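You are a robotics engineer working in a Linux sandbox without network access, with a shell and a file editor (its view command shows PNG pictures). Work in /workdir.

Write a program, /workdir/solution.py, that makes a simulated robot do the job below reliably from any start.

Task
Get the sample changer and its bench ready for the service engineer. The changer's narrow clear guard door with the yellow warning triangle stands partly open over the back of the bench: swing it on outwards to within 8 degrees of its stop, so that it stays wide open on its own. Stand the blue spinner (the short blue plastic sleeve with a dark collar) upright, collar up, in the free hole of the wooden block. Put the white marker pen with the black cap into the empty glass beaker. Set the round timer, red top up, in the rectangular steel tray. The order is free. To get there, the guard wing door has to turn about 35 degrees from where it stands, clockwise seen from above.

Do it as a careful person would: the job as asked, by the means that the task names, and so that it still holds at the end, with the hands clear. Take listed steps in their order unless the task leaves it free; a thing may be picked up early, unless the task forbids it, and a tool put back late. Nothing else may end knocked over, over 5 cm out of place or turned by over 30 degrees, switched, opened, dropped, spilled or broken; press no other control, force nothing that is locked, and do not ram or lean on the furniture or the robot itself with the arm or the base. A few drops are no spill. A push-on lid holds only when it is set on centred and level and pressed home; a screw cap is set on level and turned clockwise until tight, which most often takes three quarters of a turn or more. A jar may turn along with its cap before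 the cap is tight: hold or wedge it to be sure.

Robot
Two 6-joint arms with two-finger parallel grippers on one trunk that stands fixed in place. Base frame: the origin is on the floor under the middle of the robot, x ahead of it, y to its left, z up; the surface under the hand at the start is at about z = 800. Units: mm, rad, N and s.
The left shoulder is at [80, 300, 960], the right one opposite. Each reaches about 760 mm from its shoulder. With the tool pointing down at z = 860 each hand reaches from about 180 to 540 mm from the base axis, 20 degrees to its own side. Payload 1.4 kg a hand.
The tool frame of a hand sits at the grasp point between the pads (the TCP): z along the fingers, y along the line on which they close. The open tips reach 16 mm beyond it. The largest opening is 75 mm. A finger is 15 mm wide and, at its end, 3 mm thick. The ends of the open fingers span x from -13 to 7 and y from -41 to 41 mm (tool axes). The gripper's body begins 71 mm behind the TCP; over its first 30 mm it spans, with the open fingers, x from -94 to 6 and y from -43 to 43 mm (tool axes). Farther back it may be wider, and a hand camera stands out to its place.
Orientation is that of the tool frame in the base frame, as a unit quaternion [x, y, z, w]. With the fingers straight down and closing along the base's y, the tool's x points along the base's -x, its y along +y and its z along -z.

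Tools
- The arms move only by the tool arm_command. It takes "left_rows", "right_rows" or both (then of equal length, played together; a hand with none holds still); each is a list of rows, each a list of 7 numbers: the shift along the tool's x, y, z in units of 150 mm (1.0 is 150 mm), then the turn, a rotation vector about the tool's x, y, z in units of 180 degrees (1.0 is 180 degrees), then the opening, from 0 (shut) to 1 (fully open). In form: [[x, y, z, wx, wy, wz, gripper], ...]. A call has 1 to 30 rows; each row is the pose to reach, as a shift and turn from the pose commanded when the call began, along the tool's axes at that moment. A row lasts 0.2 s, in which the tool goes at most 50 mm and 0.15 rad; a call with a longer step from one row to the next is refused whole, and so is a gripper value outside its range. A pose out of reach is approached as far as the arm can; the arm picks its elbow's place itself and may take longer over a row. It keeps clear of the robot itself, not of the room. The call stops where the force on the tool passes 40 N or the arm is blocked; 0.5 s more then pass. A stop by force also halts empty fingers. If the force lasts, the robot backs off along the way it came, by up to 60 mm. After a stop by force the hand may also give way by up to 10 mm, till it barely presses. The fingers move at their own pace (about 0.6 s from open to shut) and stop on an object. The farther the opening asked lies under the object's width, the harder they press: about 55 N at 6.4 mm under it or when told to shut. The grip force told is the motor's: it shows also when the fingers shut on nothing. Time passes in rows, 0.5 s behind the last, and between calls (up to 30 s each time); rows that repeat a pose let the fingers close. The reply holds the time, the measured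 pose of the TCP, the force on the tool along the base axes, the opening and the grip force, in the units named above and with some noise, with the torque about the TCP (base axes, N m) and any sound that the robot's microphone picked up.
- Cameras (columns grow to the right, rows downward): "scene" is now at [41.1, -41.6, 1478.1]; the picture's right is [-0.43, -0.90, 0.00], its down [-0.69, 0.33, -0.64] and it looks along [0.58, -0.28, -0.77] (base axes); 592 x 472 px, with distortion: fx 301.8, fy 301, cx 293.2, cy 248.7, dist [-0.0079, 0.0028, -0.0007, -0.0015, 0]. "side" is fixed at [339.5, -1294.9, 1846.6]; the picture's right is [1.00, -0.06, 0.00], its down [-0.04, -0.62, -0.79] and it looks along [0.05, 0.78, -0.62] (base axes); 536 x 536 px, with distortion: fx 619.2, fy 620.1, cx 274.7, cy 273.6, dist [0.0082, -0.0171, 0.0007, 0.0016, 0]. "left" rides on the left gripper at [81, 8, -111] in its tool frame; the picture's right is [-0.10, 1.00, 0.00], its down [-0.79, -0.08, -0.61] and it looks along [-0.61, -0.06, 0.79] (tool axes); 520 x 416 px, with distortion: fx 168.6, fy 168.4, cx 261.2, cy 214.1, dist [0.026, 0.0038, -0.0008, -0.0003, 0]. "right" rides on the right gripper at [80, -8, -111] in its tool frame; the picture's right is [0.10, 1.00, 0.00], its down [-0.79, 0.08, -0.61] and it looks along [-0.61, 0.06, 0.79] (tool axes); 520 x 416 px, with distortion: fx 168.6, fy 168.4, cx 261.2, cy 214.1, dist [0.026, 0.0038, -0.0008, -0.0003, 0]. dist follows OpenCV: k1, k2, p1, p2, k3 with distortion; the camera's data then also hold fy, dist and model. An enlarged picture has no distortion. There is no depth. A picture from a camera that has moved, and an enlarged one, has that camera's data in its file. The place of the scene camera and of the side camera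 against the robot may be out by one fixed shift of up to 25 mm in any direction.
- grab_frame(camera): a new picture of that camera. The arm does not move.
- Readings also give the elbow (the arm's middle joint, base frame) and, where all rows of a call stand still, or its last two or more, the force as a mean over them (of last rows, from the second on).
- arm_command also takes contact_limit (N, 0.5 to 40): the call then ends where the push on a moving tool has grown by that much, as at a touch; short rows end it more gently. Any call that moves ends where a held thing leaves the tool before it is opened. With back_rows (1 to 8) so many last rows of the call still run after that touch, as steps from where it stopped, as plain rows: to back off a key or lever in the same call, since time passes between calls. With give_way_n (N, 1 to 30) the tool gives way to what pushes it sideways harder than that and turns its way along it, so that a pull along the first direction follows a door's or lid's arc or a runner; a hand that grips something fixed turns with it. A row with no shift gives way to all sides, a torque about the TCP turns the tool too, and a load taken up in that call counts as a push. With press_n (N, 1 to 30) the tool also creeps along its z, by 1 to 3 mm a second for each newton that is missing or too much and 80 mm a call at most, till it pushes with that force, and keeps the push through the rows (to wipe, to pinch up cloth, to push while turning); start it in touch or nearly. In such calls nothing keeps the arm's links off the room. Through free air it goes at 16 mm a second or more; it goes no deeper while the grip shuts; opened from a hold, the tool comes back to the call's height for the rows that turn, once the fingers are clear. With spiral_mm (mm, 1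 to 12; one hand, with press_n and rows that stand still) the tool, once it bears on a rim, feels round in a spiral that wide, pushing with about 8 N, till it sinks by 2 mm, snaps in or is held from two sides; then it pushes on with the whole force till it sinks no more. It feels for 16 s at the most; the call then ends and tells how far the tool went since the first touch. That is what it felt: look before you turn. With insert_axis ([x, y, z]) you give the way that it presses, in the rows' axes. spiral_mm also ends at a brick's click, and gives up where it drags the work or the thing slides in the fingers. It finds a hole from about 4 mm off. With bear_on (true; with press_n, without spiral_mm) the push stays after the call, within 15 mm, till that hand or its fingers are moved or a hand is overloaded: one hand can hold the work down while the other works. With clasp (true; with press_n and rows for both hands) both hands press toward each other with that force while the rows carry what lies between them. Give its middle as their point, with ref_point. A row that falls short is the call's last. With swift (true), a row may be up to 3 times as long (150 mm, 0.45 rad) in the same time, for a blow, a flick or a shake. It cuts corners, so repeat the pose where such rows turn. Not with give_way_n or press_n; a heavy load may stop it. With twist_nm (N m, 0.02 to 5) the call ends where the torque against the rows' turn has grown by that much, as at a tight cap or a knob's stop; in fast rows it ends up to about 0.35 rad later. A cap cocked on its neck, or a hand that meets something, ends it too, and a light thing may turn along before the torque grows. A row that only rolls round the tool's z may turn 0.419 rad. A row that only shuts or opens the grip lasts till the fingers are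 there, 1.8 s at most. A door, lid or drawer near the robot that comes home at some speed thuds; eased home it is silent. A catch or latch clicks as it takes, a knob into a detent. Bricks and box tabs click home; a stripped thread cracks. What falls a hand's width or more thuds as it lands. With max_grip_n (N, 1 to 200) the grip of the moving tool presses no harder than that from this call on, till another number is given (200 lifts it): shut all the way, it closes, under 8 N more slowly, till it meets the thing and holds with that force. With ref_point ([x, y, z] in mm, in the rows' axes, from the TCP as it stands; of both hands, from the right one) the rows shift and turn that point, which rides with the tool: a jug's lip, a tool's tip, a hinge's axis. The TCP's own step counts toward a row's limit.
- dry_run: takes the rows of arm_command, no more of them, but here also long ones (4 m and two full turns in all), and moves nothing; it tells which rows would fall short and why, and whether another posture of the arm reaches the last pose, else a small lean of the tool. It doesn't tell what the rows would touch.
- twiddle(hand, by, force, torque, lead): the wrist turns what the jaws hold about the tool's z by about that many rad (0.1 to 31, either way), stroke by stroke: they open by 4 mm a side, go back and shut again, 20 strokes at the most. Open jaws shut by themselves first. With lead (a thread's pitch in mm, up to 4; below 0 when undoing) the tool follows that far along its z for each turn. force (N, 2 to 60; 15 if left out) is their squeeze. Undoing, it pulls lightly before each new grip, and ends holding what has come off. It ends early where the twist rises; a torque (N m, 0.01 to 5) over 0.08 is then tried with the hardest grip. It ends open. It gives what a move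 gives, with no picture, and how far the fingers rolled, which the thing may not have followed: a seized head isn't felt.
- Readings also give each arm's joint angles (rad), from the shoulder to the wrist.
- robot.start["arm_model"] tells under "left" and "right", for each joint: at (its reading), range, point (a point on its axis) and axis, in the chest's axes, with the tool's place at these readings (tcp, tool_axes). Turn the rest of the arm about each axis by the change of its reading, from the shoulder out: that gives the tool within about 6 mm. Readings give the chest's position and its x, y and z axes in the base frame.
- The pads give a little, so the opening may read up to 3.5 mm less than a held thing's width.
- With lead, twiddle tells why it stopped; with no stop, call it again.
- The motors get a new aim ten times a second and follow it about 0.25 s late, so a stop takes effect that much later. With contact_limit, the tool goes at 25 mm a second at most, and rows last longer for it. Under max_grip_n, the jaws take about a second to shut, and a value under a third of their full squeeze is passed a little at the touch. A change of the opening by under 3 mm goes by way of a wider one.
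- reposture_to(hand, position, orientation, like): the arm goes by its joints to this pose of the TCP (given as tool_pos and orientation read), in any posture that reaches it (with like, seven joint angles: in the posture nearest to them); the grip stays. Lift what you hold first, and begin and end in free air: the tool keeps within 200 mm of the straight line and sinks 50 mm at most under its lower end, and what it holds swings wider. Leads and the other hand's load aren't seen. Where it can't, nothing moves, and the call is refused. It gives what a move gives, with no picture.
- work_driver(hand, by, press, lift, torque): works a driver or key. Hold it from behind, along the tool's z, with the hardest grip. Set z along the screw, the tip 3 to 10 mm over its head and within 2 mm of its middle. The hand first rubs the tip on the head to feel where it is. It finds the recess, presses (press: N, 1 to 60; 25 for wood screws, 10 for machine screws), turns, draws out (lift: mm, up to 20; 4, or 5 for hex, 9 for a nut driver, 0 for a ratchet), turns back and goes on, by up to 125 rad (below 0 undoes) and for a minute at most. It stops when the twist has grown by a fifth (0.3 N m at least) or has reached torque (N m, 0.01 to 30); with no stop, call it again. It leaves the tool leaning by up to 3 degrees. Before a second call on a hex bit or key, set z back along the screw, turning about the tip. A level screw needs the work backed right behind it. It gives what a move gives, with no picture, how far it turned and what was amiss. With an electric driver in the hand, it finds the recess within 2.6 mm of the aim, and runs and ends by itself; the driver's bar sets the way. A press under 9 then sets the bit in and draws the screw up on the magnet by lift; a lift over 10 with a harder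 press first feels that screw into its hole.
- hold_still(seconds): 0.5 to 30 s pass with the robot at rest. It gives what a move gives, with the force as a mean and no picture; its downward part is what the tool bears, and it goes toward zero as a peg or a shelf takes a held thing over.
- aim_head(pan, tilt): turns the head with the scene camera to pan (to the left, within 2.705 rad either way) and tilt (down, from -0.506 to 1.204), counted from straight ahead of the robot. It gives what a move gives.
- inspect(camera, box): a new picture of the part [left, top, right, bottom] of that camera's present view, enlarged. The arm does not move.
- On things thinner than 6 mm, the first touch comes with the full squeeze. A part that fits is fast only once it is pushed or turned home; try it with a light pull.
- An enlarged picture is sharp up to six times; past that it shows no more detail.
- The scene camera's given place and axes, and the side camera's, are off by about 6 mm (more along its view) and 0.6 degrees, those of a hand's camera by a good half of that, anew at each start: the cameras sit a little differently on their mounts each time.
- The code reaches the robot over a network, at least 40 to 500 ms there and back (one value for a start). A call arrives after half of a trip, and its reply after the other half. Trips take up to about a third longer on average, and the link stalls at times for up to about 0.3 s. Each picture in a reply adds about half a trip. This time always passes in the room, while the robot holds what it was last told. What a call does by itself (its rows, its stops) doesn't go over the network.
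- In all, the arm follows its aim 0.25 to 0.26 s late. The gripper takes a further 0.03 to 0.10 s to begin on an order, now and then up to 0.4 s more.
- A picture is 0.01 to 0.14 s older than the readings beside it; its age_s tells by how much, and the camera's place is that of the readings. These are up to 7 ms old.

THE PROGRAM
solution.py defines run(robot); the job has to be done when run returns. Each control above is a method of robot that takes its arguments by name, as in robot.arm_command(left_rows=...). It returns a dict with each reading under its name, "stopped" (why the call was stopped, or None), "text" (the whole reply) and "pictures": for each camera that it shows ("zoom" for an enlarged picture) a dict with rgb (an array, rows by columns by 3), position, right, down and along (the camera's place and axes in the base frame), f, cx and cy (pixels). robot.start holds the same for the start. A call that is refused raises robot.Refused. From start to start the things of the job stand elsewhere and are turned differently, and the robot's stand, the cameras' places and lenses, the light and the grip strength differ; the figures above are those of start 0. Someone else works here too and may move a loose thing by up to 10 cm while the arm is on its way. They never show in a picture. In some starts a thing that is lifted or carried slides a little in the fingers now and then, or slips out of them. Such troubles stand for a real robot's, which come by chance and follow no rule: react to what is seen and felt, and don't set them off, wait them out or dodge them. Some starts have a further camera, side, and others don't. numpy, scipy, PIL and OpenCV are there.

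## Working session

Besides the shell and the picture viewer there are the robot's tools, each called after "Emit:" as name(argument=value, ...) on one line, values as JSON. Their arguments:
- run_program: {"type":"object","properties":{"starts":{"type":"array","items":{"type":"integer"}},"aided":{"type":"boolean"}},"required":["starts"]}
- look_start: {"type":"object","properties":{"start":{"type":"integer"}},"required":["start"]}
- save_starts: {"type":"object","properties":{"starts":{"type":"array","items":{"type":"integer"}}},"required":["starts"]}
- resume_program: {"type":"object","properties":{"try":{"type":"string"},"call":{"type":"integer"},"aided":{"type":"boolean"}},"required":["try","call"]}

Start 0 reads:
time: 0.0
left_tool_pos: [396.8, 300.2, 885.0]
left_orientation: [0.004, 1.0, 0.004, -0.001]
left_ft_force: [-0.4, -0.2, 0.1]
left_moment: [-0.01, 0.0, -0.02]
left_opening: 74.9
left_gripper_force: 0.0
left_joint angles: [0.003, 0.466, 0.0, 1.627, 1.049, 1.58, -0.005]
left_elbow: [199.1, 298.9, 1195.9]
right_tool_pos: [398.3, -297.3, 884.2]
right_orientation: [-0.004, 1.0, 0.004, 0.002]
right_ft_force: [0.0, 1.1, -0.6]
right_moment: [-0.02, -0.01, 0.02]
right_opening: 74.9
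right_gripper_force: 0.0
right_joint angles: [0.005, 0.468, 0.0, 1.628, 1.042, 1.564, -0.005]
right_elbow: [199.0, -299.0, 1196.0]
chest position: [0.1, -0.0, 959.9]
chest axes: [[1.0, 0.0, 0.0], [0.0, 1.0, 0.0], [0.0, 0.0, 1.0]]
head pan, tilt: [-0.445, 0.876]
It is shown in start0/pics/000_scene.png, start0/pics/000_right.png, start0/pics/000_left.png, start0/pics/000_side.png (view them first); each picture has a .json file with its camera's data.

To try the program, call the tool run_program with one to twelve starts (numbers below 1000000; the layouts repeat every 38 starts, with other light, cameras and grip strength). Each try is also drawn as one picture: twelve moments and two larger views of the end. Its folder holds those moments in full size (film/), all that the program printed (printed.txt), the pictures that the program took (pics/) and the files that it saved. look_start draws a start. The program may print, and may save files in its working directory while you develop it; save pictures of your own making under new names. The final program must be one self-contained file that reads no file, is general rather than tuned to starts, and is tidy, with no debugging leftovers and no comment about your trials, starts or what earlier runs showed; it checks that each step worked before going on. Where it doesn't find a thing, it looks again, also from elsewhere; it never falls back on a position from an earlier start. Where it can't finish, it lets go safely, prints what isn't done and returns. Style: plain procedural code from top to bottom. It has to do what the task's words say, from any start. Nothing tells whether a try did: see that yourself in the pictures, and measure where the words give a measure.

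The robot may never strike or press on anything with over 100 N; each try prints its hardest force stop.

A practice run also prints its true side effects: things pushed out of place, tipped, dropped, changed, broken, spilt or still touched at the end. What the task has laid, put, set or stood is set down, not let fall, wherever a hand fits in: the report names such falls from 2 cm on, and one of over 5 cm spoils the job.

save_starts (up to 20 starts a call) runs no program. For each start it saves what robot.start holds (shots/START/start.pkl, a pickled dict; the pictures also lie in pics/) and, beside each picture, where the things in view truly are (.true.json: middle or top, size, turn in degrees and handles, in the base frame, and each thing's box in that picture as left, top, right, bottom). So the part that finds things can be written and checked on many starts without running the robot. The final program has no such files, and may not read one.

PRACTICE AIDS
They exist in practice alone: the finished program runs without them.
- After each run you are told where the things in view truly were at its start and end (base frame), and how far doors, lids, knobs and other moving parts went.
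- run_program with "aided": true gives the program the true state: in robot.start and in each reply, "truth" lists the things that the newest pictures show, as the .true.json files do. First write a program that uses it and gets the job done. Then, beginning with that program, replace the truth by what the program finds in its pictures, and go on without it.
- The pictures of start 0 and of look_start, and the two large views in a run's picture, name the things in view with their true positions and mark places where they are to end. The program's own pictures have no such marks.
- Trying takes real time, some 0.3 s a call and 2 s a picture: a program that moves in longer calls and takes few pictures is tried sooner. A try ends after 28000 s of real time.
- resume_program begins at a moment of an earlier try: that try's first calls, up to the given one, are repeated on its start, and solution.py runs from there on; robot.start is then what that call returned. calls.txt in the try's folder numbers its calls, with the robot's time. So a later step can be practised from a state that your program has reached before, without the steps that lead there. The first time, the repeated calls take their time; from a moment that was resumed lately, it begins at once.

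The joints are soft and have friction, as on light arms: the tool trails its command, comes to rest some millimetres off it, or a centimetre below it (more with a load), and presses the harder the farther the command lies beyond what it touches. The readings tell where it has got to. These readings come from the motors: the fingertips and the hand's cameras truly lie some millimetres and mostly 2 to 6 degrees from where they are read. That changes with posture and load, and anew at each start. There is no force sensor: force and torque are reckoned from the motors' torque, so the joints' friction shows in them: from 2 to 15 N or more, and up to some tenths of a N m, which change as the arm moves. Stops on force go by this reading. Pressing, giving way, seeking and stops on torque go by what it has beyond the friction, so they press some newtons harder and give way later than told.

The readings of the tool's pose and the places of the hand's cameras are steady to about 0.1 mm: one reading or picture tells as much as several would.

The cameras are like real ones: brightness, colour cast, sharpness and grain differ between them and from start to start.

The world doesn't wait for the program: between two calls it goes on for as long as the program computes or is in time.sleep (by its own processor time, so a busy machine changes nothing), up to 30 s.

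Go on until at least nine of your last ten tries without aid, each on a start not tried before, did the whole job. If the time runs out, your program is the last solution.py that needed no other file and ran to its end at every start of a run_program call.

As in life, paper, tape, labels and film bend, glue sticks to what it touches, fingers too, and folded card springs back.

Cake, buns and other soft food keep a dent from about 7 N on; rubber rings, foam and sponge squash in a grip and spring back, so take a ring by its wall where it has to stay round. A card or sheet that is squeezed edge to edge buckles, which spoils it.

```bash
cd /workdir; ls -laR . | head -50; cat start0/pics/*.json; nproc; free -g; python3 -V
```

```text
.:
total 16
drwxr-xr-x  4 agent agent 4096 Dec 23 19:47 .
drwxr-xr-x 22 root  root  4096 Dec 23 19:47 ..
drwxr-xr-x  2 agent agent 4096 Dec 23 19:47 pics
drwxr-xr-x  3 agent agent 4096 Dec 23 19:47 start0

./pics:
total 8
drwxr-xr-x 2 agent agent 4096 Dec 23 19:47 .
drwxr-xr-x 4 agent agent 4096 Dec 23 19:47 ..

./start0:
total 12
drwxr-xr-x 3 agent agent 4096 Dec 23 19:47 .
drwxr-xr-x 4 agent agent 4096 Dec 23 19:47 ..
drwxr-xr-x 2 agent agent 4096 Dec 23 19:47 pics

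./start0/pics:
total 1400
drwxr-xr-x 2 agent agent   4096 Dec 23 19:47 .
drwxr-xr-x 3 agent agent   4096 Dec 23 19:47 ..
-rw-r--r-- 1 agent agent    274 Jan  1  1970 000_left.json
-rw-r--r-- 1 agent agent 276828 Jan  1  1970 000_left.png
-rw-r--r-- 1 agent agent    273 Jan  1  1970 000_right.json
-rw-r--r-- 1 agent agent 273987 Jan  1  1970 000_right.png
-rw-r--r-- 1 agent agent    276 Jan  1  1970 000_scene.json
-rw-r--r-- 1 agent agent 460579 Jan  1  1970 000_scene.png
-rw-r--r-- 1 agent agent    276 Jan  1  1970 000_side.json
-rw-r--r-- 1 agent agent 389153 Jan  1  1970 000_side.png
{"position": [316.5, 307.9, 996.9], "right": [0.1064, 0.9942, 0.0084], "down": [0.7882, -0.0895, 0.6088], "along": [0.6061, -0.0582, -0.7933], "f": 168.6, "cx": 261.2, "cy": 214.1, "fy": 168.4, "dist": [0.026, 0.0038, -0.0008, -0.0003, 0], "model": "radial", "age_s": 0.053}{"position": [317.3, -306.9, 995.0], "right": [-0.1074, 0.9941, 0.0076], "down": [0.7851, 0.0801, 0.6142], "along": [0.6101, 0.0719, -0.789], "f": 168.6, "cx": 261.2, "cy": 214.1, "fy": 168.4, "dist": [0.026, 0.0038, -0.0008, -0.0003, 0], "model": "radial", "age_s": 0.042}{"position": [41.1, -41.6, 1478.1], "right": [-0.4313, -0.9022, 0.0], "down": [-0.6935, 0.3315, -0.6396], "along": [0.5771, -0.2759, -0.7687], "f": 301.8, "cx": 293.2, "cy": 248.7, "fy": 301.0, "dist": [-0.0079, 0.0028, -0.0007, -0.0015, 0], "model": "radial", "age_s": 0.029}{"position": [339.5, -1294.9, 1846.6], "right": [0.9979, -0.0644, 0.0], "down": [-0.0398, -0.6171, -0.7859], "along": [0.0506, 0.7842, -0.6184], "f": 619.2, "cx": 274.7, "cy": 273.6, "fy": 620.1, "dist": [0.0082, -0.0171, 0.0007, 0.0016, 0], "model": "radial", "age_s": 0.091}2
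               total        used        free      shared  buff/cache   available
Mem:               3           0           3           0           0           3
Swap:              0           0           0
Python 3.13.15
```

View /workdir/start0/pics/000_scene.png

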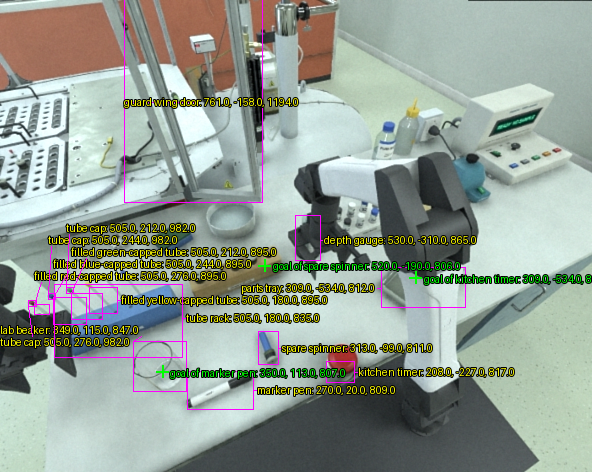

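View /workdir/start0/pics/000_side.png

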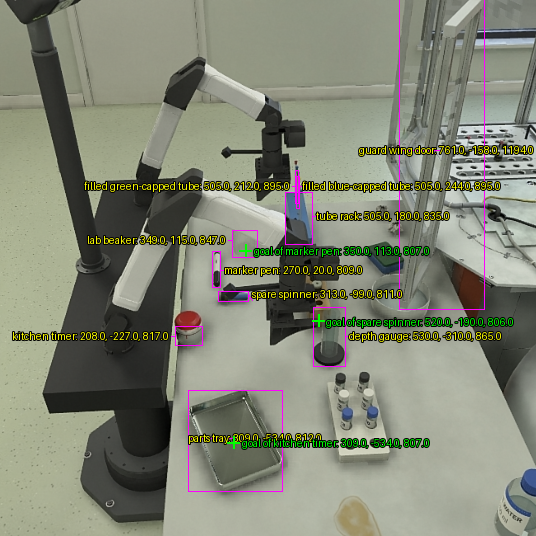

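View /workdir/start0/pics/000_left.png

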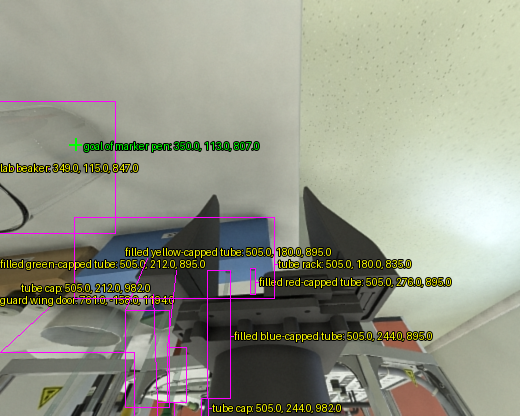

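View /workdir/start0/pics/000_right.png

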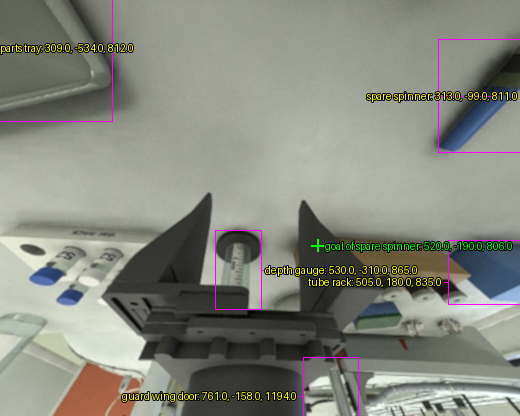

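Emit:
save_starts(starts=[0,1,2,3,4,5,6,7,8,9,10,11,12,13,14,15,16,17,18,19])

```text
shots/0: start.pkl, pics/000_scene.true.json, pics/000_right.true.json, pics/000_left.true.json, pics/000_side.true.json
shots/1: start.pkl, pics/000_scene.true.json, pics/000_right.true.json, pics/000_left.true.json, pics/000_side.true.json
shots/2: start.pkl, pics/000_scene.true.json, pics/000_right.true.json, pics/000_left.true.json, pics/000_side.true.json
shots/3: start.pkl, pics/000_scene.true.json, pics/000_right.true.json, pics/000_left.true.json, pics/000_side.true.json
shots/4: start.pkl, pics/000_scene.true.json, pics/000_right.true.json, pics/000_left.true.json, pics/000_side.true.json
shots/5: start.pkl, pics/000_scene.true.json, pics/000_right.true.json, pics/000_left.true.json, pics/000_side.true.json
shots/6: start.pkl, pics/000_scene.true.json, pics/000_right.true.json, pics/000_left.true.json, pics/000_side.true.json
shots/7: start.pkl, pics/000_scene.true.json, pics/000_right.true.json, pics/000_left.true.json, pics/000_side.true.json
shots/8: start.pkl, pics/000_scene.true.json, pics/000_right.true.json, pics/000_left.true.json, pics/000_side.true.json
shots/9: start.pkl, pics/000_scene.true.json, pics/000_right.true.json, pics/000_left.true.json, pics/000_side.true.json
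shots/10: start.pkl, pics/000_scene.true.json, pics/000_right.true.json, pics/000_left.true.json, pics/000_side.true.json
shots/11: start.pkl, pics/000_scene.true.json, pics/000_right.true.json, pics/000_left.true.json, pics/000_side.true.json
shots/12: start.pkl, pics/000_scene.true.json, pics/000_right.true.json, pics/000_left.true.json, pics/000_side.true.json
shots/13: start.pkl, pics/000_scene.true.json, pics/000_right.true.json, pics/000_left.true.json, pics/000_side.true.json
shots/14: start.pkl, pics/000_scene.true.json, pics/000_right.true.json, pics/000_left.true.json, pics/000_side.true.json
shots/15: start.pkl, pics/000_scene.true.json, pics/000_right.true.json, pics/000_left.true.json, pics/000_side.true.json
shots/16: start.pkl, pics/000_scene.true.json, pics/000_right.true.json, pics/000_left.true.json, pics/000_side.true.json
shots/17: start.pkl, pics/000_scene.true.json, pics/000_right.true.json, pics/000_left.true.json, pics/000_side.true.json
shots/18: start.pkl, pics/000_scene.true.json, pics/000_right.true.json, pics/000_left.true.json, pics/000_side.true.json
shots/19: start.pkl, pics/000_scene.true.json, pics/000_right.true.json, pics/000_left.true.json, pics/000_side.true.json
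```

```bash
cd /workdir; ls -R shots/0; cat shots/0/pics/000_scene.true.json; echo; python3 -c "
import pickle
s=pickle.load(open('shots/0/start.pkl','rb'))
for k,v in s.items():
    if k=='pictures':
        for c,p in v.items(): print(c,{a:(b.shape if a=='rgb' else b) for a,b in p.items()})
    else: print(k,repr(v))
"; pip list 2>/dev/null
```

```text
shots/0:
pics
start.pkl

shots/0/pics:
000_left.json
000_left.png
000_left.true.json
000_right.json
000_right.png
000_right.true.json
000_scene.json
000_scene.png
000_scene.true.json
000_side.json
000_side.png
000_side.true.json
{"time_s": 0.0, "things": [{"name": "guard wing door", "centre": [761.0, -158.0, 1194.0], "handles": [[713.0, -236.0, 1200.0]], "moves": "turns", "axis": [0.0, 0.0, -1.0], "pivot": [816.0, -50.0, 0.0], "now": 65.0, "shut_open": [0.0, 100.0], "box": [124, -1, 262, 202]}, {"name": "spare spinner", "centre": [313.0, -99.0, 811.0], "size": [25.0, 25.0, 74.0], "yaw": -90.0, "tilt": 85, "foot_top_z": [793.0, 829.0], "box": [258, 331, 278, 364]}, {"name": "free spinner block hole", "top": [520.0, -190.0, 806.0], "size": [19.0, 19.0], "yaw": -90.0}, {"name": "marker pen", "centre": [270.0, 20.0, 809.0], "size": [135.0, 20.0, 18.0], "yaw": -90.0, "tilt": 0, "foot_top_z": [800.0, 818.0], "box": [187, 371, 253, 409]}, {"name": "lab beaker", "centre": [349.0, 115.0, 847.0], "size": [75.0, 71.0, 95.0], "yaw": -71.0, "tilt": 0, "foot_top_z": [800.0, 895.0], "box": [133, 341, 186, 391]}, {"name": "kitchen timer", "centre": [208.0, -227.0, 817.0], "size": [62.0, 62.0, 34.0], "yaw": -7.0, "tilt": 0, "foot_top_z": [800.0, 834.0], "box": [326, 361, 354, 382]}, {"name": "parts tray", "centre": [309.0, -534.0, 812.0], "size": [200.0, 130.0, 25.0], "yaw": -70.0, "tilt": 0, "foot_top_z": [800.0, 825.0], "box": [381,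 267, 465, 307]}, {"name": "filled red-capped tube", "centre": [505.0, 276.0, 895.0], "size": [5.0, 5.0, 178.0], "yaw": -90.0, "tilt": 0, "foot_top_z": [806.0, 984.0], "box": [34, 304, 49, 314]}, {"name": "filled blue-capped tube", "centre": [505.0, 244.0, 895.0], "size": [5.0, 5.0, 178.0], "yaw": -90.0, "tilt": 0, "foot_top_z": [806.0, 984.0], "box": [53, 297, 86, 324]}, {"name": "depth gauge", "centre": [530.0, -310.0, 865.0], "size": [72.0, 72.0, 131.0], "yaw": -90.0, "tilt": 0, "foot_top_z": [800.0, 931.0], "box": [295, 215, 320, 260]}, {"name": "filled green-capped tube", "centre": [505.0, 212.0, 895.0], "size": [5.0, 5.0, 178.0], "yaw": -90.0, "tilt": 0, "foot_top_z": [806.0, 984.0], "box": [71, 293, 102, 319]}, {"name": "tube cap", "centre": [505.0, 276.0, 982.0], "size": [9.0, 9.0, 9.0], "yaw": -90.0, "tilt": 0, "foot_top_z": [978.0, 987.0], "box": [28, 300, 36, 306]}, {"name": "tube cap", "centre": [505.0, 244.0, 982.0], "size": [9.0, 9.0, 9.0], "yaw": -90.0, "tilt": 0, "foot_top_z": [978.0, 987.0], "box": [48, 293, 55, 299]}, {"name": "filled yellow-capped tube", "centre": [505.0, 180.0, 895.0], "size": [5.0, 5.0, 178.0], "yaw": -90.0, "tilt": 0, "foot_top_z": [806.0, 984.0], "box": [89, 287, 117, 313]}, {"name": "tube rack", "centre": [505.0, 180.0, 835.0], "size": [243.0, 51.0, 70.0], "yaw": -90.0, "tilt": 0, "foot_top_z": [800.0, 870.0], "box": [54, 284, 182, 357]}, {"name": "tube cap", "centre": [505.0, 212.0, 982.0], "size": [9.0, 9.0, 9.0], "yaw": -90.0, "tilt": 0, "foot_top_z": [978.0, 987.0], "box": [66, 287, 73, 293]}]}
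stopped None
text 'time: 0.0\nleft_tool_pos: [396.8, 300.2, 885.0]\nleft_orientation: [0.004, 1.0, 0.004, -0.001]\nleft_ft_force: [-0.4, -0.2, 0.1]\nleft_moment: [-0.01, 0.0, -0.02]\nleft_opening: 74.9\nleft_gripper_force: 0.0\nleft_joint angles: [0.003, 0.466, 0.0, 1.627, 1.049, 1.58, -0.005]\nleft_elbow: [199.1, 298.9, 1195.9]\nright_tool_pos: [398.3, -297.3, 884.2]\nright_orientation: [-0.004, 1.0, 0.004, 0.002]\nright_ft_force: [0.0, 1.1, -0.6]\nright_moment: [-0.02, -0.01, 0.02]\nright_opening: 74.9\nright_gripper_force: 0.0\nright_joint angles: [0.005, 0.468, 0.0, 1.628, 1.042, 1.564, -0.005]\nright_elbow: [199.0, -299.0, 1196.0]\nchest position: [0.1, -0.0, 959.9]\nchest axes: [[1.0, 0.0, 0.0], [0.0, 1.0, 0.0], [0.0, 0.0, 1.0]]\nhead pan, tilt: [-0.445, 0.876]'
time 0.0
left_tool_pos [396.8, 300.2, 885.0]
left_orientation [0.004, 1.0, 0.004, -0.001]
left_ft_force [-0.4, -0.2, 0.1]
left_moment [-0.01, 0.0, -0.02]
left_opening 74.9
left_gripper_force 0.0
left_joint angles [0.003, 0.466, 0.0, 1.627, 1.049, 1.58, -0.005]
left_elbow [199.1, 298.9, 1195.9]
right_tool_pos [398.3, -297.3, 884.2]
right_orientation [-0.004, 1.0, 0.004, 0.002]
right_ft_force [0.0, 1.1, -0.6]
right_moment [-0.02, -0.01, 0.02]
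right_opening 74.9
right_gripper_force 0.0
right_joint angles [0.005, 0.468, 0.0, 1.628, 1.042, 1.564, -0.005]
right_elbow [199.0, -299.0, 1196.0]
chest position [0.1, -0.0, 959.9]
chest axes [[1.0, 0.0, 0.0], [0.0, 1.0, 0.0], [0.0, 0.0, 1.0]]
head pan, tilt [-0.445, 0.876]
scene {'position': array([  41.1,  -41.6, 1478.1]), 'right': array([-0.4313, -0.9022,  0.    ]), 'down': array([-0.6935,  0.3315, -0.6396]), 'along': array([ 0.5771, -0.2759, -0.7687]), 'f': 301.8, 'cx': 293.2, 'cy': 248.7, 'fy': 301.0, 'dist': array([-0.0079,  0.0028, -0.0007, -0.0015,  0.    ]), 'model': 'radial', 'age_s': 0.029, 'rgb': (472, 592, 3)}
right {'position': array([ 317.3, -306.9,  995. ]), 'right': array([-0.1074,  0.9941,  0.0076]), 'down': array([0.7851, 0.0801, 0.6142]), 'along': array([ 0.6101,  0.0719, -0.789 ]), 'f': 168.6, 'cx': 261.2, 'cy': 214.1, 'fy': 168.4, 'dist': array([ 0.026 ,  0.0038, -0.0008, -0.0003,  0.    ]), 'model': 'radial', 'age_s': 0.042, 'rgb': (416, 520, 3)}
left {'position': array([316.5, 307.9, 996.9]), 'right': array([0.1064, 0.9942, 0.0084]), 'down': array([ 0.7882, -0.0895,  0.6088]), 'along': array([ 0.6061, -0.0582, -0.7933]), 'f': 168.6, 'cx': 261.2, 'cy': 214.1, 'fy': 168.4, 'dist': array([ 0.026 ,  0.0038, -0.0008, -0.0003,  0.    ]), 'model': 'radial', 'age_s': 0.053, 'rgb': (416, 520, 3)}
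side {'position': array([  339.5, -1294.9,  1846.6]), 'right': array([ 0.9979, -0.0644,  0.    ]), 'down': array([-0.0398, -0.6171, -0.7859]), 'along': array([ 0.0506,  0.7842, -0.6184]), 'f': 619.2, 'cx': 274.7, 'cy': 273.6, 'fy': 620.1, 'dist': array([ 0.0082, -0.0171,  0.0007,  0.0016,  0.    ]), 'model': 'radial', 'age_s': 0.091, 'rgb': (536, 536, 3)}
arm_model {'left': {'at': [0.00436, 0.46688, 0.0, 1.62734, 1.04842, 1.57935, -0.00506], 'range': [[-2.58309, 3.01942], [-1.53589, 2.05949], [0.0, 0.0], [0.03491, 3.05433], [-1.53589, 1.53589], [0.03491, 3.10669], [-2.05949, 2.05949]], 'point': [[60.0, 300.0, -40.9], [80.0, 299.9, 0.0], [80.0, 299.9, 0.0], [198.8, 299.4, 235.8], [441.0, 298.3, 165.3], [480.4, 298.2, 91.2], [440.9, 298.6, 56.0]], 'axis': [[0.0, 0.0, -1.0], [0.0044, 1.0, 0.0], [0.0, 0.0, 0.0], [0.0044, 1.0, 0.0], [0.0044, 1.0, 0.0], [1.0, -0.0044, -0.001], [0.001, -0.0085, 1.0]], 'slides': [False, False, False, False, False, False, False], 'tcp': [396.8, 300.2, -75.0], 'tool_axes': [[-1.0, 0.0095, 0.001], [0.0095, 0.9999, 0.0085], [-0.001, 0.0085, -1.0]]}, 'right': {'at': [0.00489, 0.46827, 0.0, 1.62769, 1.04161, 1.56364, -0.00454], 'range': [[-2.58309, 3.01942], [-1.53589, 2.05949], [0.0, 0.0], [0.03491, 3.05433], [-1.53589, 1.53589], [0.03491, 3.10669], [-2.05949, 2.05949]], 'point': [[60.0, -300.0, -40.9], [80.0, -299.9, 0.0], [80.0, -299.9, 0.0], [199.2, -299.3, 235.6], [441.2, -298.1, 164.7], [481.0, -297.9, 90.8], [441.7, -297.9, 55.4]], 'axis': [[0.0, 0.0, 1.0], [-0.0049, 1.0, 0.0], [0.0, 0.0, 0.0], [-0.0049, 1.0, 0.0], [-0.0049, 1.0, 0.0], [-1.0, -0.0049, -0.004], [0.004, 0.0072, -1.0]], 'slides': [False, False, False, False, False, False, False], 'tcp': [398.2, -297.3, -75.8], 'tool_axes': [[-0.9999, -0.0095, -0.0041], [-0.0095, 0.9999, 0.0072], [0.004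, 0.0072, -1.0]]}}
```

View /workdir/shots/0/pics/000_scene.png

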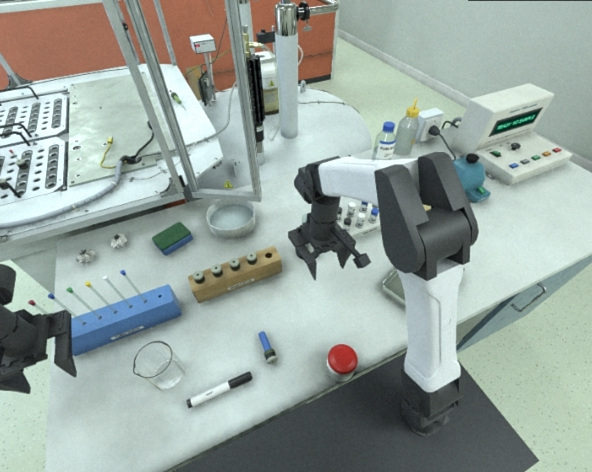

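Emit:
save_starts(starts=[20,21,22,23,24,25,26,27,28,29,30,31,32,33,34,35,36,37])

```text
shots/20: start.pkl, pics/000_scene.true.json, pics/000_right.true.json, pics/000_left.true.json, pics/000_side.true.json
shots/21: start.pkl, pics/000_scene.true.json, pics/000_right.true.json, pics/000_left.true.json, pics/000_side.true.json
shots/22: start.pkl, pics/000_scene.true.json, pics/000_right.true.json, pics/000_left.true.json, pics/000_side.true.json
shots/23: start.pkl, pics/000_scene.true.json, pics/000_right.true.json, pics/000_left.true.json, pics/000_side.true.json
shots/24: start.pkl, pics/000_scene.true.json, pics/000_right.true.json, pics/000_left.true.json, pics/000_side.true.json
shots/25: start.pkl, pics/000_scene.true.json, pics/000_right.true.json, pics/000_left.true.json, pics/000_side.true.json
shots/26: start.pkl, pics/000_scene.true.json, pics/000_right.true.json, pics/000_left.true.json, pics/000_side.true.json
shots/27: start.pkl, pics/000_scene.true.json, pics/000_right.true.json, pics/000_left.true.json, pics/000_side.true.json
shots/28: start.pkl, pics/000_scene.true.json, pics/000_right.true.json, pics/000_left.true.json, pics/000_side.true.json
shots/29: start.pkl, pics/000_scene.true.json, pics/000_right.true.json, pics/000_left.true.json, pics/000_side.true.json
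shots/30: start.pkl, pics/000_scene.true.json, pics/000_right.true.json, pics/000_left.true.json, pics/000_side.true.json
shots/31: start.pkl, pics/000_scene.true.json, pics/000_right.true.json, pics/000_left.true.json, pics/000_side.true.json
shots/32: start.pkl, pics/000_scene.true.json, pics/000_right.true.json, pics/000_left.true.json, pics/000_side.true.json
shots/33: start.pkl, pics/000_scene.true.json, pics/000_right.true.json, pics/000_left.true.json, pics/000_side.true.json
shots/34: start.pkl, pics/000_scene.true.json, pics/000_right.true.json, pics/000_left.true.json, pics/000_side.true.json
shots/35: start.pkl, pics/000_scene.true.json, pics/000_right.true.json, pics/000_left.true.json, pics/000_side.true.json
shots/36: start.pkl, pics/000_scene.true.json, pics/000_right.true.json, pics/000_left.true.json, pics/000_side.true.json
shots/37: start.pkl, pics/000_scene.true.json, pics/000_right.true.json, pics/000_left.true.json, pics/000_side.true.json
```

```bash
cd /workdir; cat > tab.py <<'E'
import pickle,json,glob,os
for i in range(38):
    s=pickle.load(open(f'shots/{i}/start.pkl','rb'))
    T={}
    for f in glob.glob(f'shots/{i}/pics/*.true.json'):
        for t in json.load(open(f))['things']: T[t['name']]=t
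    def g(n):
        t=T.get(n)
        if not t: return '-'
        c=t.get('centre',t.get('top'))
        return f"{c[0]:.0f},{c[1]:.0f},{c[2]:.0f}/{t.get('yaw','')}"
    d=T.get('guard wing door',{})
    print(i,'side' if 'side' in s['pictures'] else '    ','door',d.get('pivot'),d.get('now'),d.get('handles'),'spin',g('spare spinner'),'hole',g('free spinner block hole'),'pen',g('marker pen'),'beak',g('lab beaker'),'tim',g('kitchen timer'),'tray',g('parts tray'),'gauge',g('depth gauge'),'rack',g('tube rack'), s['head pan, tilt'], s['left_tool_pos'], s['right_tool_pos'])
E
python3 tab.py; python3 -c "
import glob,json
n=set()
for f in glob.glob('shots/*/pics/*.true.json'):
    for t in json.load(open(f))['things']: n.add((t['name'],tuple(t.get('size',[]))))
for x in sorted(n): print(x)
import cv2,scipy,numpy;print(cv2.__version__,scipy.__version__,numpy.__version__)
"
```

```text
0 side door [816.0, -50.0, 0.0] 65.0 [[713.0, -236.0, 1200.0]] spin 313,-99,811/-90.0 hole 520,-190,806/-90.0 pen 270,20,809/-90.0 beak 349,115,847/-71.0 tim 208,-227,817/-7.0 tray 309,-534,812/-70.0 gauge 530,-310,865/-90.0 rack 505,180,835/-90.0 [-0.445, 0.876] [396.8, 300.2, 885.0] [398.3, -297.3, 884.2]
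1 side door [866.0, 0.0, 0.0] 65.0 [[763.0, -186.0, 1200.0]] spin 363,-49,811/-90.0 hole 570,-140,806/-90.0 pen 320,70,809/-90.0 beak 436,35,847/-103.0 tim 286,-157,817/-62.0 tray 350,-435,812/31.0 gauge - rack 555,230,835/-90.0 [-0.48, 0.819] [398.0, 299.6, 884.7] [396.3, -302.8, 884.3]
2 side door [816.0, 100.0, 0.0] 65.0 [[713.0, -86.0, 1200.0]] spin 313,51,811/-90.0 hole 520,-40,806/-90.0 pen 270,170,809/-90.0 beak 410,252,847/-128.0 tim 265,-117,817/-120.0 tray 388,-343,812/-55.0 gauge - rack 505,330,835/-90.0 [-0.222, 0.841] [396.7, 296.9, 886.6] [398.6, -299.4, 884.6]
3 side door [816.0, 0.0, 0.0] 65.0 [[713.0, -186.0, 1200.0]] spin 313,-49,811/-90.0 hole 520,-140,806/-90.0 pen 270,70,809/-90.0 beak 406,-32,847/-78.0 tim 301,-197,817/55.0 tray 366,-524,812/23.0 gauge 530,-260,865/-90.0 rack 505,230,835/-90.0 [-0.627, 0.904] [394.1, 299.5, 887.6] [397.0, -300.0, 884.4]
4 side door [816.0, 200.0, 0.0] 65.0 [[713.0, 14.0, 1200.0]] spin 313,151,811/-90.0 hole 520,60,806/-90.0 pen 270,270,809/-90.0 beak 360,240,847/45.0 tim 374,32,817/-16.0 tray 352,-257,812/74.0 gauge - rack - [0.019, 0.813] [301.6, 245.8, 885.2] [397.3, -303.0, 884.5]
5 side door [816.0, 100.0, 0.0] 65.0 [[713.0, -86.0, 1200.0]] spin 313,51,811/-90.0 hole 520,-40,806/-90.0 pen 270,170,809/-90.0 beak 409,155,847/-148.0 tim 269,-162,817/67.0 tray 293,-340,812/-82.0 gauge - rack 505,330,835/-90.0 [-0.204, 0.836] [398.1, 302.5, 885.3] [397.0, -299.6, 884.3]
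6 side door [816.0, 0.0, 0.0] 65.0 [[713.0, -186.0, 1200.0]] spin 313,-49,811/-90.0 hole 520,-140,806/-90.0 pen 270,70,809/-90.0 beak 431,14,847/-168.0 tim 257,-138,817/-54.0 tray 354,-366,812/96.0 gauge 530,-260,865/-90.0 rack 505,230,835/-90.0 [-0.353, 0.846] [397.7, 298.9, 884.9] [398.6, -301.1, 883.8]
7 side door [816.0, 200.0, 0.0] 65.0 [[713.0, 14.0, 1200.0]] spin 313,151,811/-90.0 hole 520,60,806/-90.0 pen 270,270,809/-90.0 beak 414,306,847/75.0 tim 336,22,817/27.0 tray 373,-228,812/132.0 gauge - rack - [0.075, 0.833] [305.6, 302.4, 884.4] [396.4, -299.4, 884.3]
8 side door [816.0, 0.0, 0.0] 65.0 [[713.0, -186.0, 1200.0]] spin 313,-49,811/-90.0 hole 520,-140,806/-90.0 pen 270,70,809/-90.0 beak 420,12,847/-55.0 tim 308,-198,817/91.0 tray 364,-428,812/75.0 gauge 530,-260,865/-90.0 rack 505,230,835/-90.0 [-0.347, 0.834] [397.2, 298.6, 885.6] [398.2, -299.6, 884.1]
9 side door [816.0, 0.0, 0.0] 65.0 [[713.0, -186.0, 1200.0]] spin 313,-49,811/-90.0 hole 520,-140,806/-90.0 pen 270,70,809/-90.0 beak 401,185,847/160.0 tim 384,-171,817/-69.0 tray 321,-365,812/-46.0 gauge 530,-260,865/-90.0 rack 505,230,835/-90.0 [-0.265, 0.862] [397.6, 297.5, 885.1] [397.2, -302.4, 884.3]
10 side door [816.0, 0.0, 0.0] 65.0 [[713.0, -186.0, 1200.0]] spin 313,-49,811/-90.0 hole 520,-140,806/-90.0 pen 270,70,809/-90.0 beak 365,135,847/44.0 tim 335,-133,817/156.0 tray 324,-501,812/108.0 gauge 530,-260,865/-90.0 rack 505,230,835/-90.0 [-0.431, 0.862] [397.6, 302.2, 885.4] [397.7, -302.3, 884.4]
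11 side door [816.0, 200.0, 0.0] 65.0 [[713.0, 14.0, 1200.0]] spin 313,151,811/-90.0 hole 520,60,806/-90.0 pen 270,270,809/-90.0 beak 390,257,847/-147.0 tim 378,15,817/-92.0 tray 346,-314,812/10.0 gauge - rack - [0.016, 0.874] [306.5, 300.1, 885.4] [398.8, -300.3, 884.9]
12 side door [816.0, 0.0, 0.0] 65.0 [[713.0, -186.0, 1200.0]] spin 313,-49,811/-90.0 hole 520,-140,806/-90.0 pen 270,70,809/-90.0 beak 408,65,847/64.0 tim 256,-134,817/133.0 tray 333,-510,812/-11.0 gauge 530,-260,865/-90.0 rack 505,230,835/-90.0 [-0.415, 0.897] [397.9, 300.2, 886.0] [397.9, -302.5, 884.4]
13 side door [866.0, 0.0, 0.0] 65.0 [[763.0, -186.0, 1200.0]] spin 363,-49,811/-90.0 hole 570,-140,806/-90.0 pen 320,70,809/-90.0 beak 482,11,847/96.0 tim 398,-161,817/-76.0 tray 350,-448,812/-110.0 gauge - rack 555,230,835/-90.0 [-0.511, 0.846] [397.4, 299.0, 885.1] [397.8, -302.7, 884.3]
14 side door [816.0, 0.0, 0.0] 65.0 [[713.0, -186.0, 1200.0]] spin 313,-49,811/-90.0 hole 520,-140,806/-90.0 pen 270,70,809/-90.0 beak 354,191,847/-135.0 tim 332,-189,817/50.0 tray 267,-404,812/66.0 gauge 530,-260,865/-90.0 rack 505,230,835/-90.0 [-0.335, 0.85] [397.6, 301.6, 885.5] [396.8, -302.9, 884.3]
15 side door [866.0, 0.0, 0.0] 65.0 [[763.0, -186.0, 1200.0]] spin 363,-49,811/-90.0 hole 570,-140,806/-90.0 pen 320,70,809/-90.0 beak 409,53,847/59.0 tim 409,-190,817/31.0 tray 358,-435,812/-149.0 gauge - rack 555,230,835/-90.0 [-0.44, 0.834] [397.1, 300.1, 885.5] [397.8, -302.9, 884.4]
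16 side door [816.0, 100.0, 0.0] 65.0 [[713.0, -86.0, 1200.0]] spin 313,51,811/-90.0 hole 520,-40,806/-90.0 pen 270,170,809/-90.0 beak 363,212,847/180.0 tim 300,-72,817/-54.0 tray 382,-361,812/-85.0 gauge - rack 505,330,835/-90.0 [-0.14, 0.819] [397.4, 301.6, 885.1] [398.0, -299.6, 884.3]
17 side door [816.0, 0.0, 0.0] 65.0 [[713.0, -186.0, 1200.0]] spin 313,-49,811/-90.0 hole 520,-140,806/-90.0 pen 270,70,809/-90.0 beak 351,220,847/-161.0 tim 238,-116,817/-81.0 tray 314,-457,812/119.0 gauge 530,-260,865/-90.0 rack 505,230,835/-90.0 [-0.305, 0.873] [396.6, 299.5, 884.9] [398.2, -297.5, 884.5]
18 side door [816.0, 0.0, 0.0] 65.0 [[713.0, -186.0, 1200.0]] spin 313,-49,811/-90.0 hole 520,-140,806/-90.0 pen 270,70,809/-90.0 beak 390,218,847/-7.0 tim 221,-164,817/-76.0 tray 298,-459,812/-81.0 gauge 530,-260,865/-90.0 rack - [-0.337, 0.873] [307.1, 301.8, 884.3] [396.0, -299.6, 883.7]
19 side door [816.0, 100.0, 0.0] 65.0 [[713.0, -86.0, 1200.0]] spin 313,51,811/-90.0 hole 520,-40,806/-90.0 pen 270,170,809/-90.0 beak 431,141,847/169.0 tim 215,-214,817/-55.0 tray 377,-316,812/7.0 gauge - rack 505,330,835/-90.0 [-0.323, 0.833] [396.4, 302.9, 885.5] [398.5, -299.5, 884.9]
20 side door [816.0, 200.0, 0.0] 65.0 [[713.0, 14.0, 1200.0]] spin 313,151,811/-90.0 hole 520,60,806/-90.0 pen 270,270,809/-90.0 beak 393,295,847/139.0 tim 378,75,817/-31.0 tray 341,-100,812/86.0 gauge - rack - [0.204, 0.881] [306.1, 302.5, 884.1] [396.7, -299.3, 884.0]
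21 side door [816.0, 0.0, 0.0] 65.0 [[713.0, -186.0, 1200.0]] spin 313,-49,811/-90.0 hole 520,-140,806/-90.0 pen 270,70,809/-90.0 beak 385,107,847/-15.0 tim 210,-140,817/82.0 tray 361,-363,812/26.0 gauge 530,-260,865/-90.0 rack 505,230,835/-90.0 [-0.278, 0.855] [397.2, 298.5, 885.5] [398.2, -300.9, 884.4]
22 side door [816.0, 200.0, 0.0] 65.0 [[713.0, 14.0, 1200.0]] spin 313,151,811/-90.0 hole 520,60,806/-90.0 pen 270,270,809/-90.0 beak 422,194,847/-14.0 tim 373,-66,817/-146.0 tray 334,-306,812/21.0 gauge - rack - [0.014, 0.88] [398.7, 299.3, 885.2] [397.7, -302.3, 884.7]
23 side door [866.0, 0.0, 0.0] 65.0 [[763.0, -186.0, 1200.0]] spin 363,-49,811/-90.0 hole 570,-140,806/-90.0 pen 320,70,809/-90.0 beak 451,103,847/174.0 tim 406,-275,817/-81.0 tray 358,-471,812/-68.0 gauge 580,-260,865/-90.0 rack 555,230,835/-90.0 [-0.316, 0.826] [398.0, 301.4, 887.0] [398.2, -303.2, 885.6]
24 side door [866.0, 0.0, 0.0] 65.0 [[763.0, -186.0, 1200.0]] spin 363,-49,811/-90.0 hole 570,-140,806/-90.0 pen 320,70,809/-90.0 beak 470,-14,847/67.0 tim 370,-203,817/-23.0 tray 347,-473,812/46.0 gauge 580,-260,865/-90.0 rack 555,230,835/-90.0 [-0.56, 0.853] [396.6, 301.3, 885.2] [397.4, -298.3, 884.4]
25 side door [866.0, -50.0, 0.0] 65.0 [[763.0, -236.0, 1200.0]] spin 363,-99,811/-90.0 hole 570,-190,806/-90.0 pen 320,20,809/-90.0 beak 445,63,847/-43.0 tim 294,-180,817/-162.0 tray 406,-542,812/89.0 gauge 580,-310,865/-90.0 rack - [-0.171, 0.794] [394.0, 299.6, 891.2] [398.0, -297.5, 884.3]
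26 side door [816.0, 200.0, 0.0] 65.0 [[713.0, 14.0, 1200.0]] spin 313,151,811/-90.0 hole 520,60,806/-90.0 pen 270,270,809/-90.0 beak 412,276,847/19.0 tim 350,55,817/102.0 tray 322,-223,812/-110.0 gauge - rack - [0.07, 0.869] [397.6, 302.8, 885.3] [397.5, -299.0, 884.3]
27 side door [816.0, 200.0, 0.0] 65.0 [[713.0, 14.0, 1200.0]] spin 313,151,811/-90.0 hole 520,60,806/-90.0 pen 270,270,809/-90.0 beak 416,184,847/175.0 tim 385,11,817/-144.0 tray 375,-223,812/-22.0 gauge - rack - [-0.12, 0.866] [397.0, 302.5, 885.2] [396.8, -298.4, 884.3]
28 side door [816.0, 100.0, 0.0] 65.0 [[713.0, -86.0, 1200.0]] spin 313,51,811/-90.0 hole 520,-40,806/-90.0 pen 270,170,809/-90.0 beak 394,305,847/23.0 tim 374,-153,817/-92.0 tray 280,-340,812/35.0 gauge - rack 505,330,835/-90.0 [-0.145, 0.838] [249.2, 312.8, 880.9] [237.6, -312.9, 869.8]
29 side door [866.0, -50.0, 0.0] 65.0 [[763.0, -236.0, 1200.0]] spin 363,-99,811/-90.0 hole 570,-190,806/-90.0 pen 320,20,809/-90.0 beak 419,124,847/-136.0 tim 403,-219,817/-12.0 tray 336,-424,812/-54.0 gauge 580,-310,865/-90.0 rack 555,180,835/-90.0 [-0.37, 0.833] [397.1, 299.1, 885.8] [397.9, -302.5, 884.6]
30 side door [816.0, 0.0, 0.0] 65.0 [[713.0, -186.0, 1200.0]] spin 313,-49,811/-90.0 hole 520,-140,806/-90.0 pen 270,70,809/-90.0 beak 399,68,847/-152.0 tim 391,-132,817/53.0 tray 332,-386,812/58.0 gauge 530,-260,865/-90.0 rack 505,230,835/-90.0 [-0.599, 0.871] [398.1, 300.0, 885.6] [397.7, -300.7, 884.7]
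31 side door [816.0, 100.0, 0.0] 65.0 [[713.0, -86.0, 1200.0]] spin 313,51,811/-90.0 hole 520,-40,806/-90.0 pen 270,170,809/-90.0 beak 358,143,847/8.0 tim 226,-182,817/-166.0 tray 349,-407,812/-102.0 gauge - rack 505,330,835/-90.0 [-0.201, 0.838] [397.3, 299.5, 885.2] [397.3, -301.9, 884.1]
32 side door [866.0, -50.0, 0.0] 65.0 [[763.0, -236.0, 1200.0]] spin 363,-99,811/-90.0 hole 570,-190,806/-90.0 pen 320,20,809/-90.0 beak 465,-74,847/50.0 tim 386,-261,817/162.0 tray 366,-498,812/-92.0 gauge 580,-310,865/-90.0 rack 555,180,835/-90.0 [-0.442, 0.866] [396.1, 300.2, 885.3] [398.2, -297.8, 885.1]
33 side door [866.0, 0.0, 0.0] 65.0 [[763.0, -186.0, 1200.0]] spin 363,-49,811/-90.0 hole 570,-140,806/-90.0 pen 320,70,809/-90.0 beak 466,220,847/-10.0 tim 325,-119,817/113.0 tray 320,-419,812/157.0 gauge - rack 555,230,835/-90.0 [-0.372, 0.871] [397.3, 299.4, 885.1] [398.2, -301.5, 884.3]
34 side door [816.0, 0.0, 0.0] 65.0 [[713.0, -186.0, 1200.0]] spin 313,-49,811/-90.0 hole 520,-140,806/-90.0 pen 270,70,809/-90.0 beak 416,-36,847/-173.0 tim 372,-210,817/57.0 tray 373,-452,812/-92.0 gauge 530,-260,865/-90.0 rack 505,230,835/-90.0 [-0.424, 0.846] [394.5, 300.2, 888.2] [397.9, -301.6, 884.5]
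35 side door [816.0, 0.0, 0.0] 65.0 [[713.0, -186.0, 1200.0]] spin 313,-49,811/-90.0 hole 520,-140,806/-90.0 pen 270,70,809/-90.0 beak 388,222,847/-51.0 tim 319,-142,817/-156.0 tray 295,-424,812/107.0 gauge 530,-260,865/-90.0 rack - [-0.271, 0.869] [306.6, 300.4, 887.1] [395.7, -302.8, 885.7]
36 side door [816.0, 0.0, 0.0] 65.0 [[713.0, -186.0, 1200.0]] spin 313,-49,811/-90.0 hole 520,-140,806/-90.0 pen 270,70,809/-90.0 beak 341,149,847/-113.0 tim 401,-199,817/-35.0 tray 344,-438,812/40.0 gauge 530,-260,865/-90.0 rack 505,230,835/-90.0 [-0.305, 0.829] [397.2, 299.3, 885.0] [397.9, -297.5, 884.3]
37 side door [816.0, 100.0, 0.0] 65.0 [[713.0, -86.0, 1200.0]] spin 313,51,811/-90.0 hole 520,-40,806/-90.0 pen 270,170,809/-90.0 beak 412,205,847/16.0 tim 237,-225,817/-19.0 tray 425,-332,812/-91.0 gauge - rack 505,330,835/-90.0 [-0.185, 0.843] [397.8, 303.0, 885.6] [397.8, -299.4, 884.7]
('bare spinner', (25.0, 25.0, 74.0))
('depth gauge', (72.0, 72.0, 131.0))
('dial', ())
('empty blue-capped tube', (5.0, 5.0, 178.0))
('empty white-capped tube', (5.0, 5.0, 178.0))
('filled blue-capped tube', (5.0, 5.0, 178.0))
('filled green-capped tube', (5.0, 5.0, 178.0))
('filled red-capped tube', (5.0, 5.0, 178.0))
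('filled yellow-capped tube', (5.0, 5.0, 178.0))
('free spinner block hole', (19.0, 19.0))
('guard wing door', ())
('kitchen timer', (62.0, 62.0, 34.0))
('lab beaker', (75.0, 71.0, 95.0))
('marker pen', (135.0, 20.0, 18.0))
('parts tray', (200.0, 130.0, 25.0))
('sample vial', (21.0, 21.0, 60.0))
('spare spinner', (25.0, 25.0, 74.0))
('top bench drawer', ())
('tube cap', (9.0, 9.0, 9.0))
('tube rack', (243.0, 51.0, 70.0))
('vial cap', (21.0, 21.0, 12.0))
('vial rack', (186.0, 98.0, 24.0))
4.12.0 1.16.1 2.3.5
```

```bash
cd /workdir; mkdir -p v; cat > mont.py <<'E'
import sys,cv2,numpy as np
def mont(files,out,cols,scale=1.0,labels=None):
    ims=[cv2.imread(f) if isinstance(f,str) else f for f in files]
    ims=[cv2.resize(i,None,fx=scale,fy=scale,interpolation=cv2.INTER_AREA if scale<1 else cv2.INTER_CUBIC) for i in ims]
    h=max(i.shape[0] for i in ims);w=max(i.shape[1] for i in ims)
    rows=(len(ims)+cols-1)//cols
    M=np.zeros((rows*h,cols*w,3),np.uint8)
    for k,i in enumerate(ims):
        i=i.copy()
        if labels: cv2.putText(i,str(labels[k]),(4,16),cv2.FONT_HERSHEY_SIMPLEX,0.55,(0,255,255),2)
        M[k//cols*h:k//cols*h+i.shape[0],k%cols*w:k%cols*w+i.shape[1]]=i
    cv2.imwrite(out,M)
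if __name__=='__main__':
    mont(sys.argv[4:],sys.argv[1],int(sys.argv[2]),float(sys.argv[3]),[f.split('/')[-1][:-4] for f in sys.argv[4:]])
E
python3 -c "
from mont import *
L=[1,2,4,7,13,20,25,28,32]
mont([f'shots/{i}/pics/000_scene.png' for i in L],'v/m.png',3,1,L)"; python3 -c "
import json,glob
for f in glob.glob('shots/*/pics/*.true.json'):
    for t in json.load(open(f))['things']:
        if t['name'] in('bare spinner','dial','top bench drawer','vial rack') and f.split('/')[1] in('4','7'): print(f,t)"
```

```text
shots/7/pics/000_side.true.json {'name': 'vial rack', 'centre': [560.0, -255.0, 812.0], 'size': [186.0, 98.0, 24.0], 'yaw': -90.0, 'tilt': 0, 'foot_top_z': [800.0, 824.0], 'box': [348, 424, 410, 498]}
shots/7/pics/000_scene.true.json {'name': 'vial rack', 'centre': [560.0, -255.0, 812.0], 'size': [186.0, 98.0, 24.0], 'yaw': -90.0, 'tilt': 0, 'foot_top_z': [800.0, 824.0], 'box': [352, 260, 410, 291]}
shots/7/pics/000_right.true.json {'name': 'vial rack', 'centre': [560.0, -255.0, 812.0], 'size': [186.0, 98.0, 24.0], 'yaw': -90.0, 'tilt': 0, 'foot_top_z': [800.0, 824.0], 'box': [225, 233, 304, 281]}
shots/7/pics/000_left.true.json {'name': 'vial rack', 'centre': [560.0, -255.0, 812.0], 'size': [186.0, 98.0, 24.0], 'yaw': -90.0, 'tilt': 0, 'foot_top_z': [800.0, 824.0], 'box': [-18, 280, 61, 321]}
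shots/4/pics/000_side.true.json {'name': 'vial rack', 'centre': [560.0, -255.0, 812.0], 'size': [186.0, 98.0, 24.0], 'yaw': -90.0, 'tilt': 0, 'foot_top_z': [800.0, 824.0], 'box': [294, 386, 347, 480]}
shots/4/pics/000_scene.true.json {'name': 'vial rack', 'centre': [560.0, -255.0, 812.0], 'size': [186.0, 98.0, 24.0], 'yaw': -90.0, 'tilt': 0, 'foot_top_z': [800.0, 824.0], 'box': [347, 265, 413, 297]}
shots/4/pics/000_right.true.json {'name': 'vial rack', 'centre': [560.0, -255.0, 812.0], 'size': [186.0, 98.0, 24.0], 'yaw': -90.0, 'tilt': 0, 'foot_top_z': [800.0, 824.0], 'box': [230, 234, 304, 283]}
shots/4/pics/000_left.true.json {'name': 'vial rack', 'centre': [560.0, -255.0, 812.0], 'size': [186.0, 98.0, 24.0], 'yaw': -90.0, 'tilt': 0, 'foot_top_z': [800.0, 824.0], 'box': [-19, 287, 99, 329]}
```

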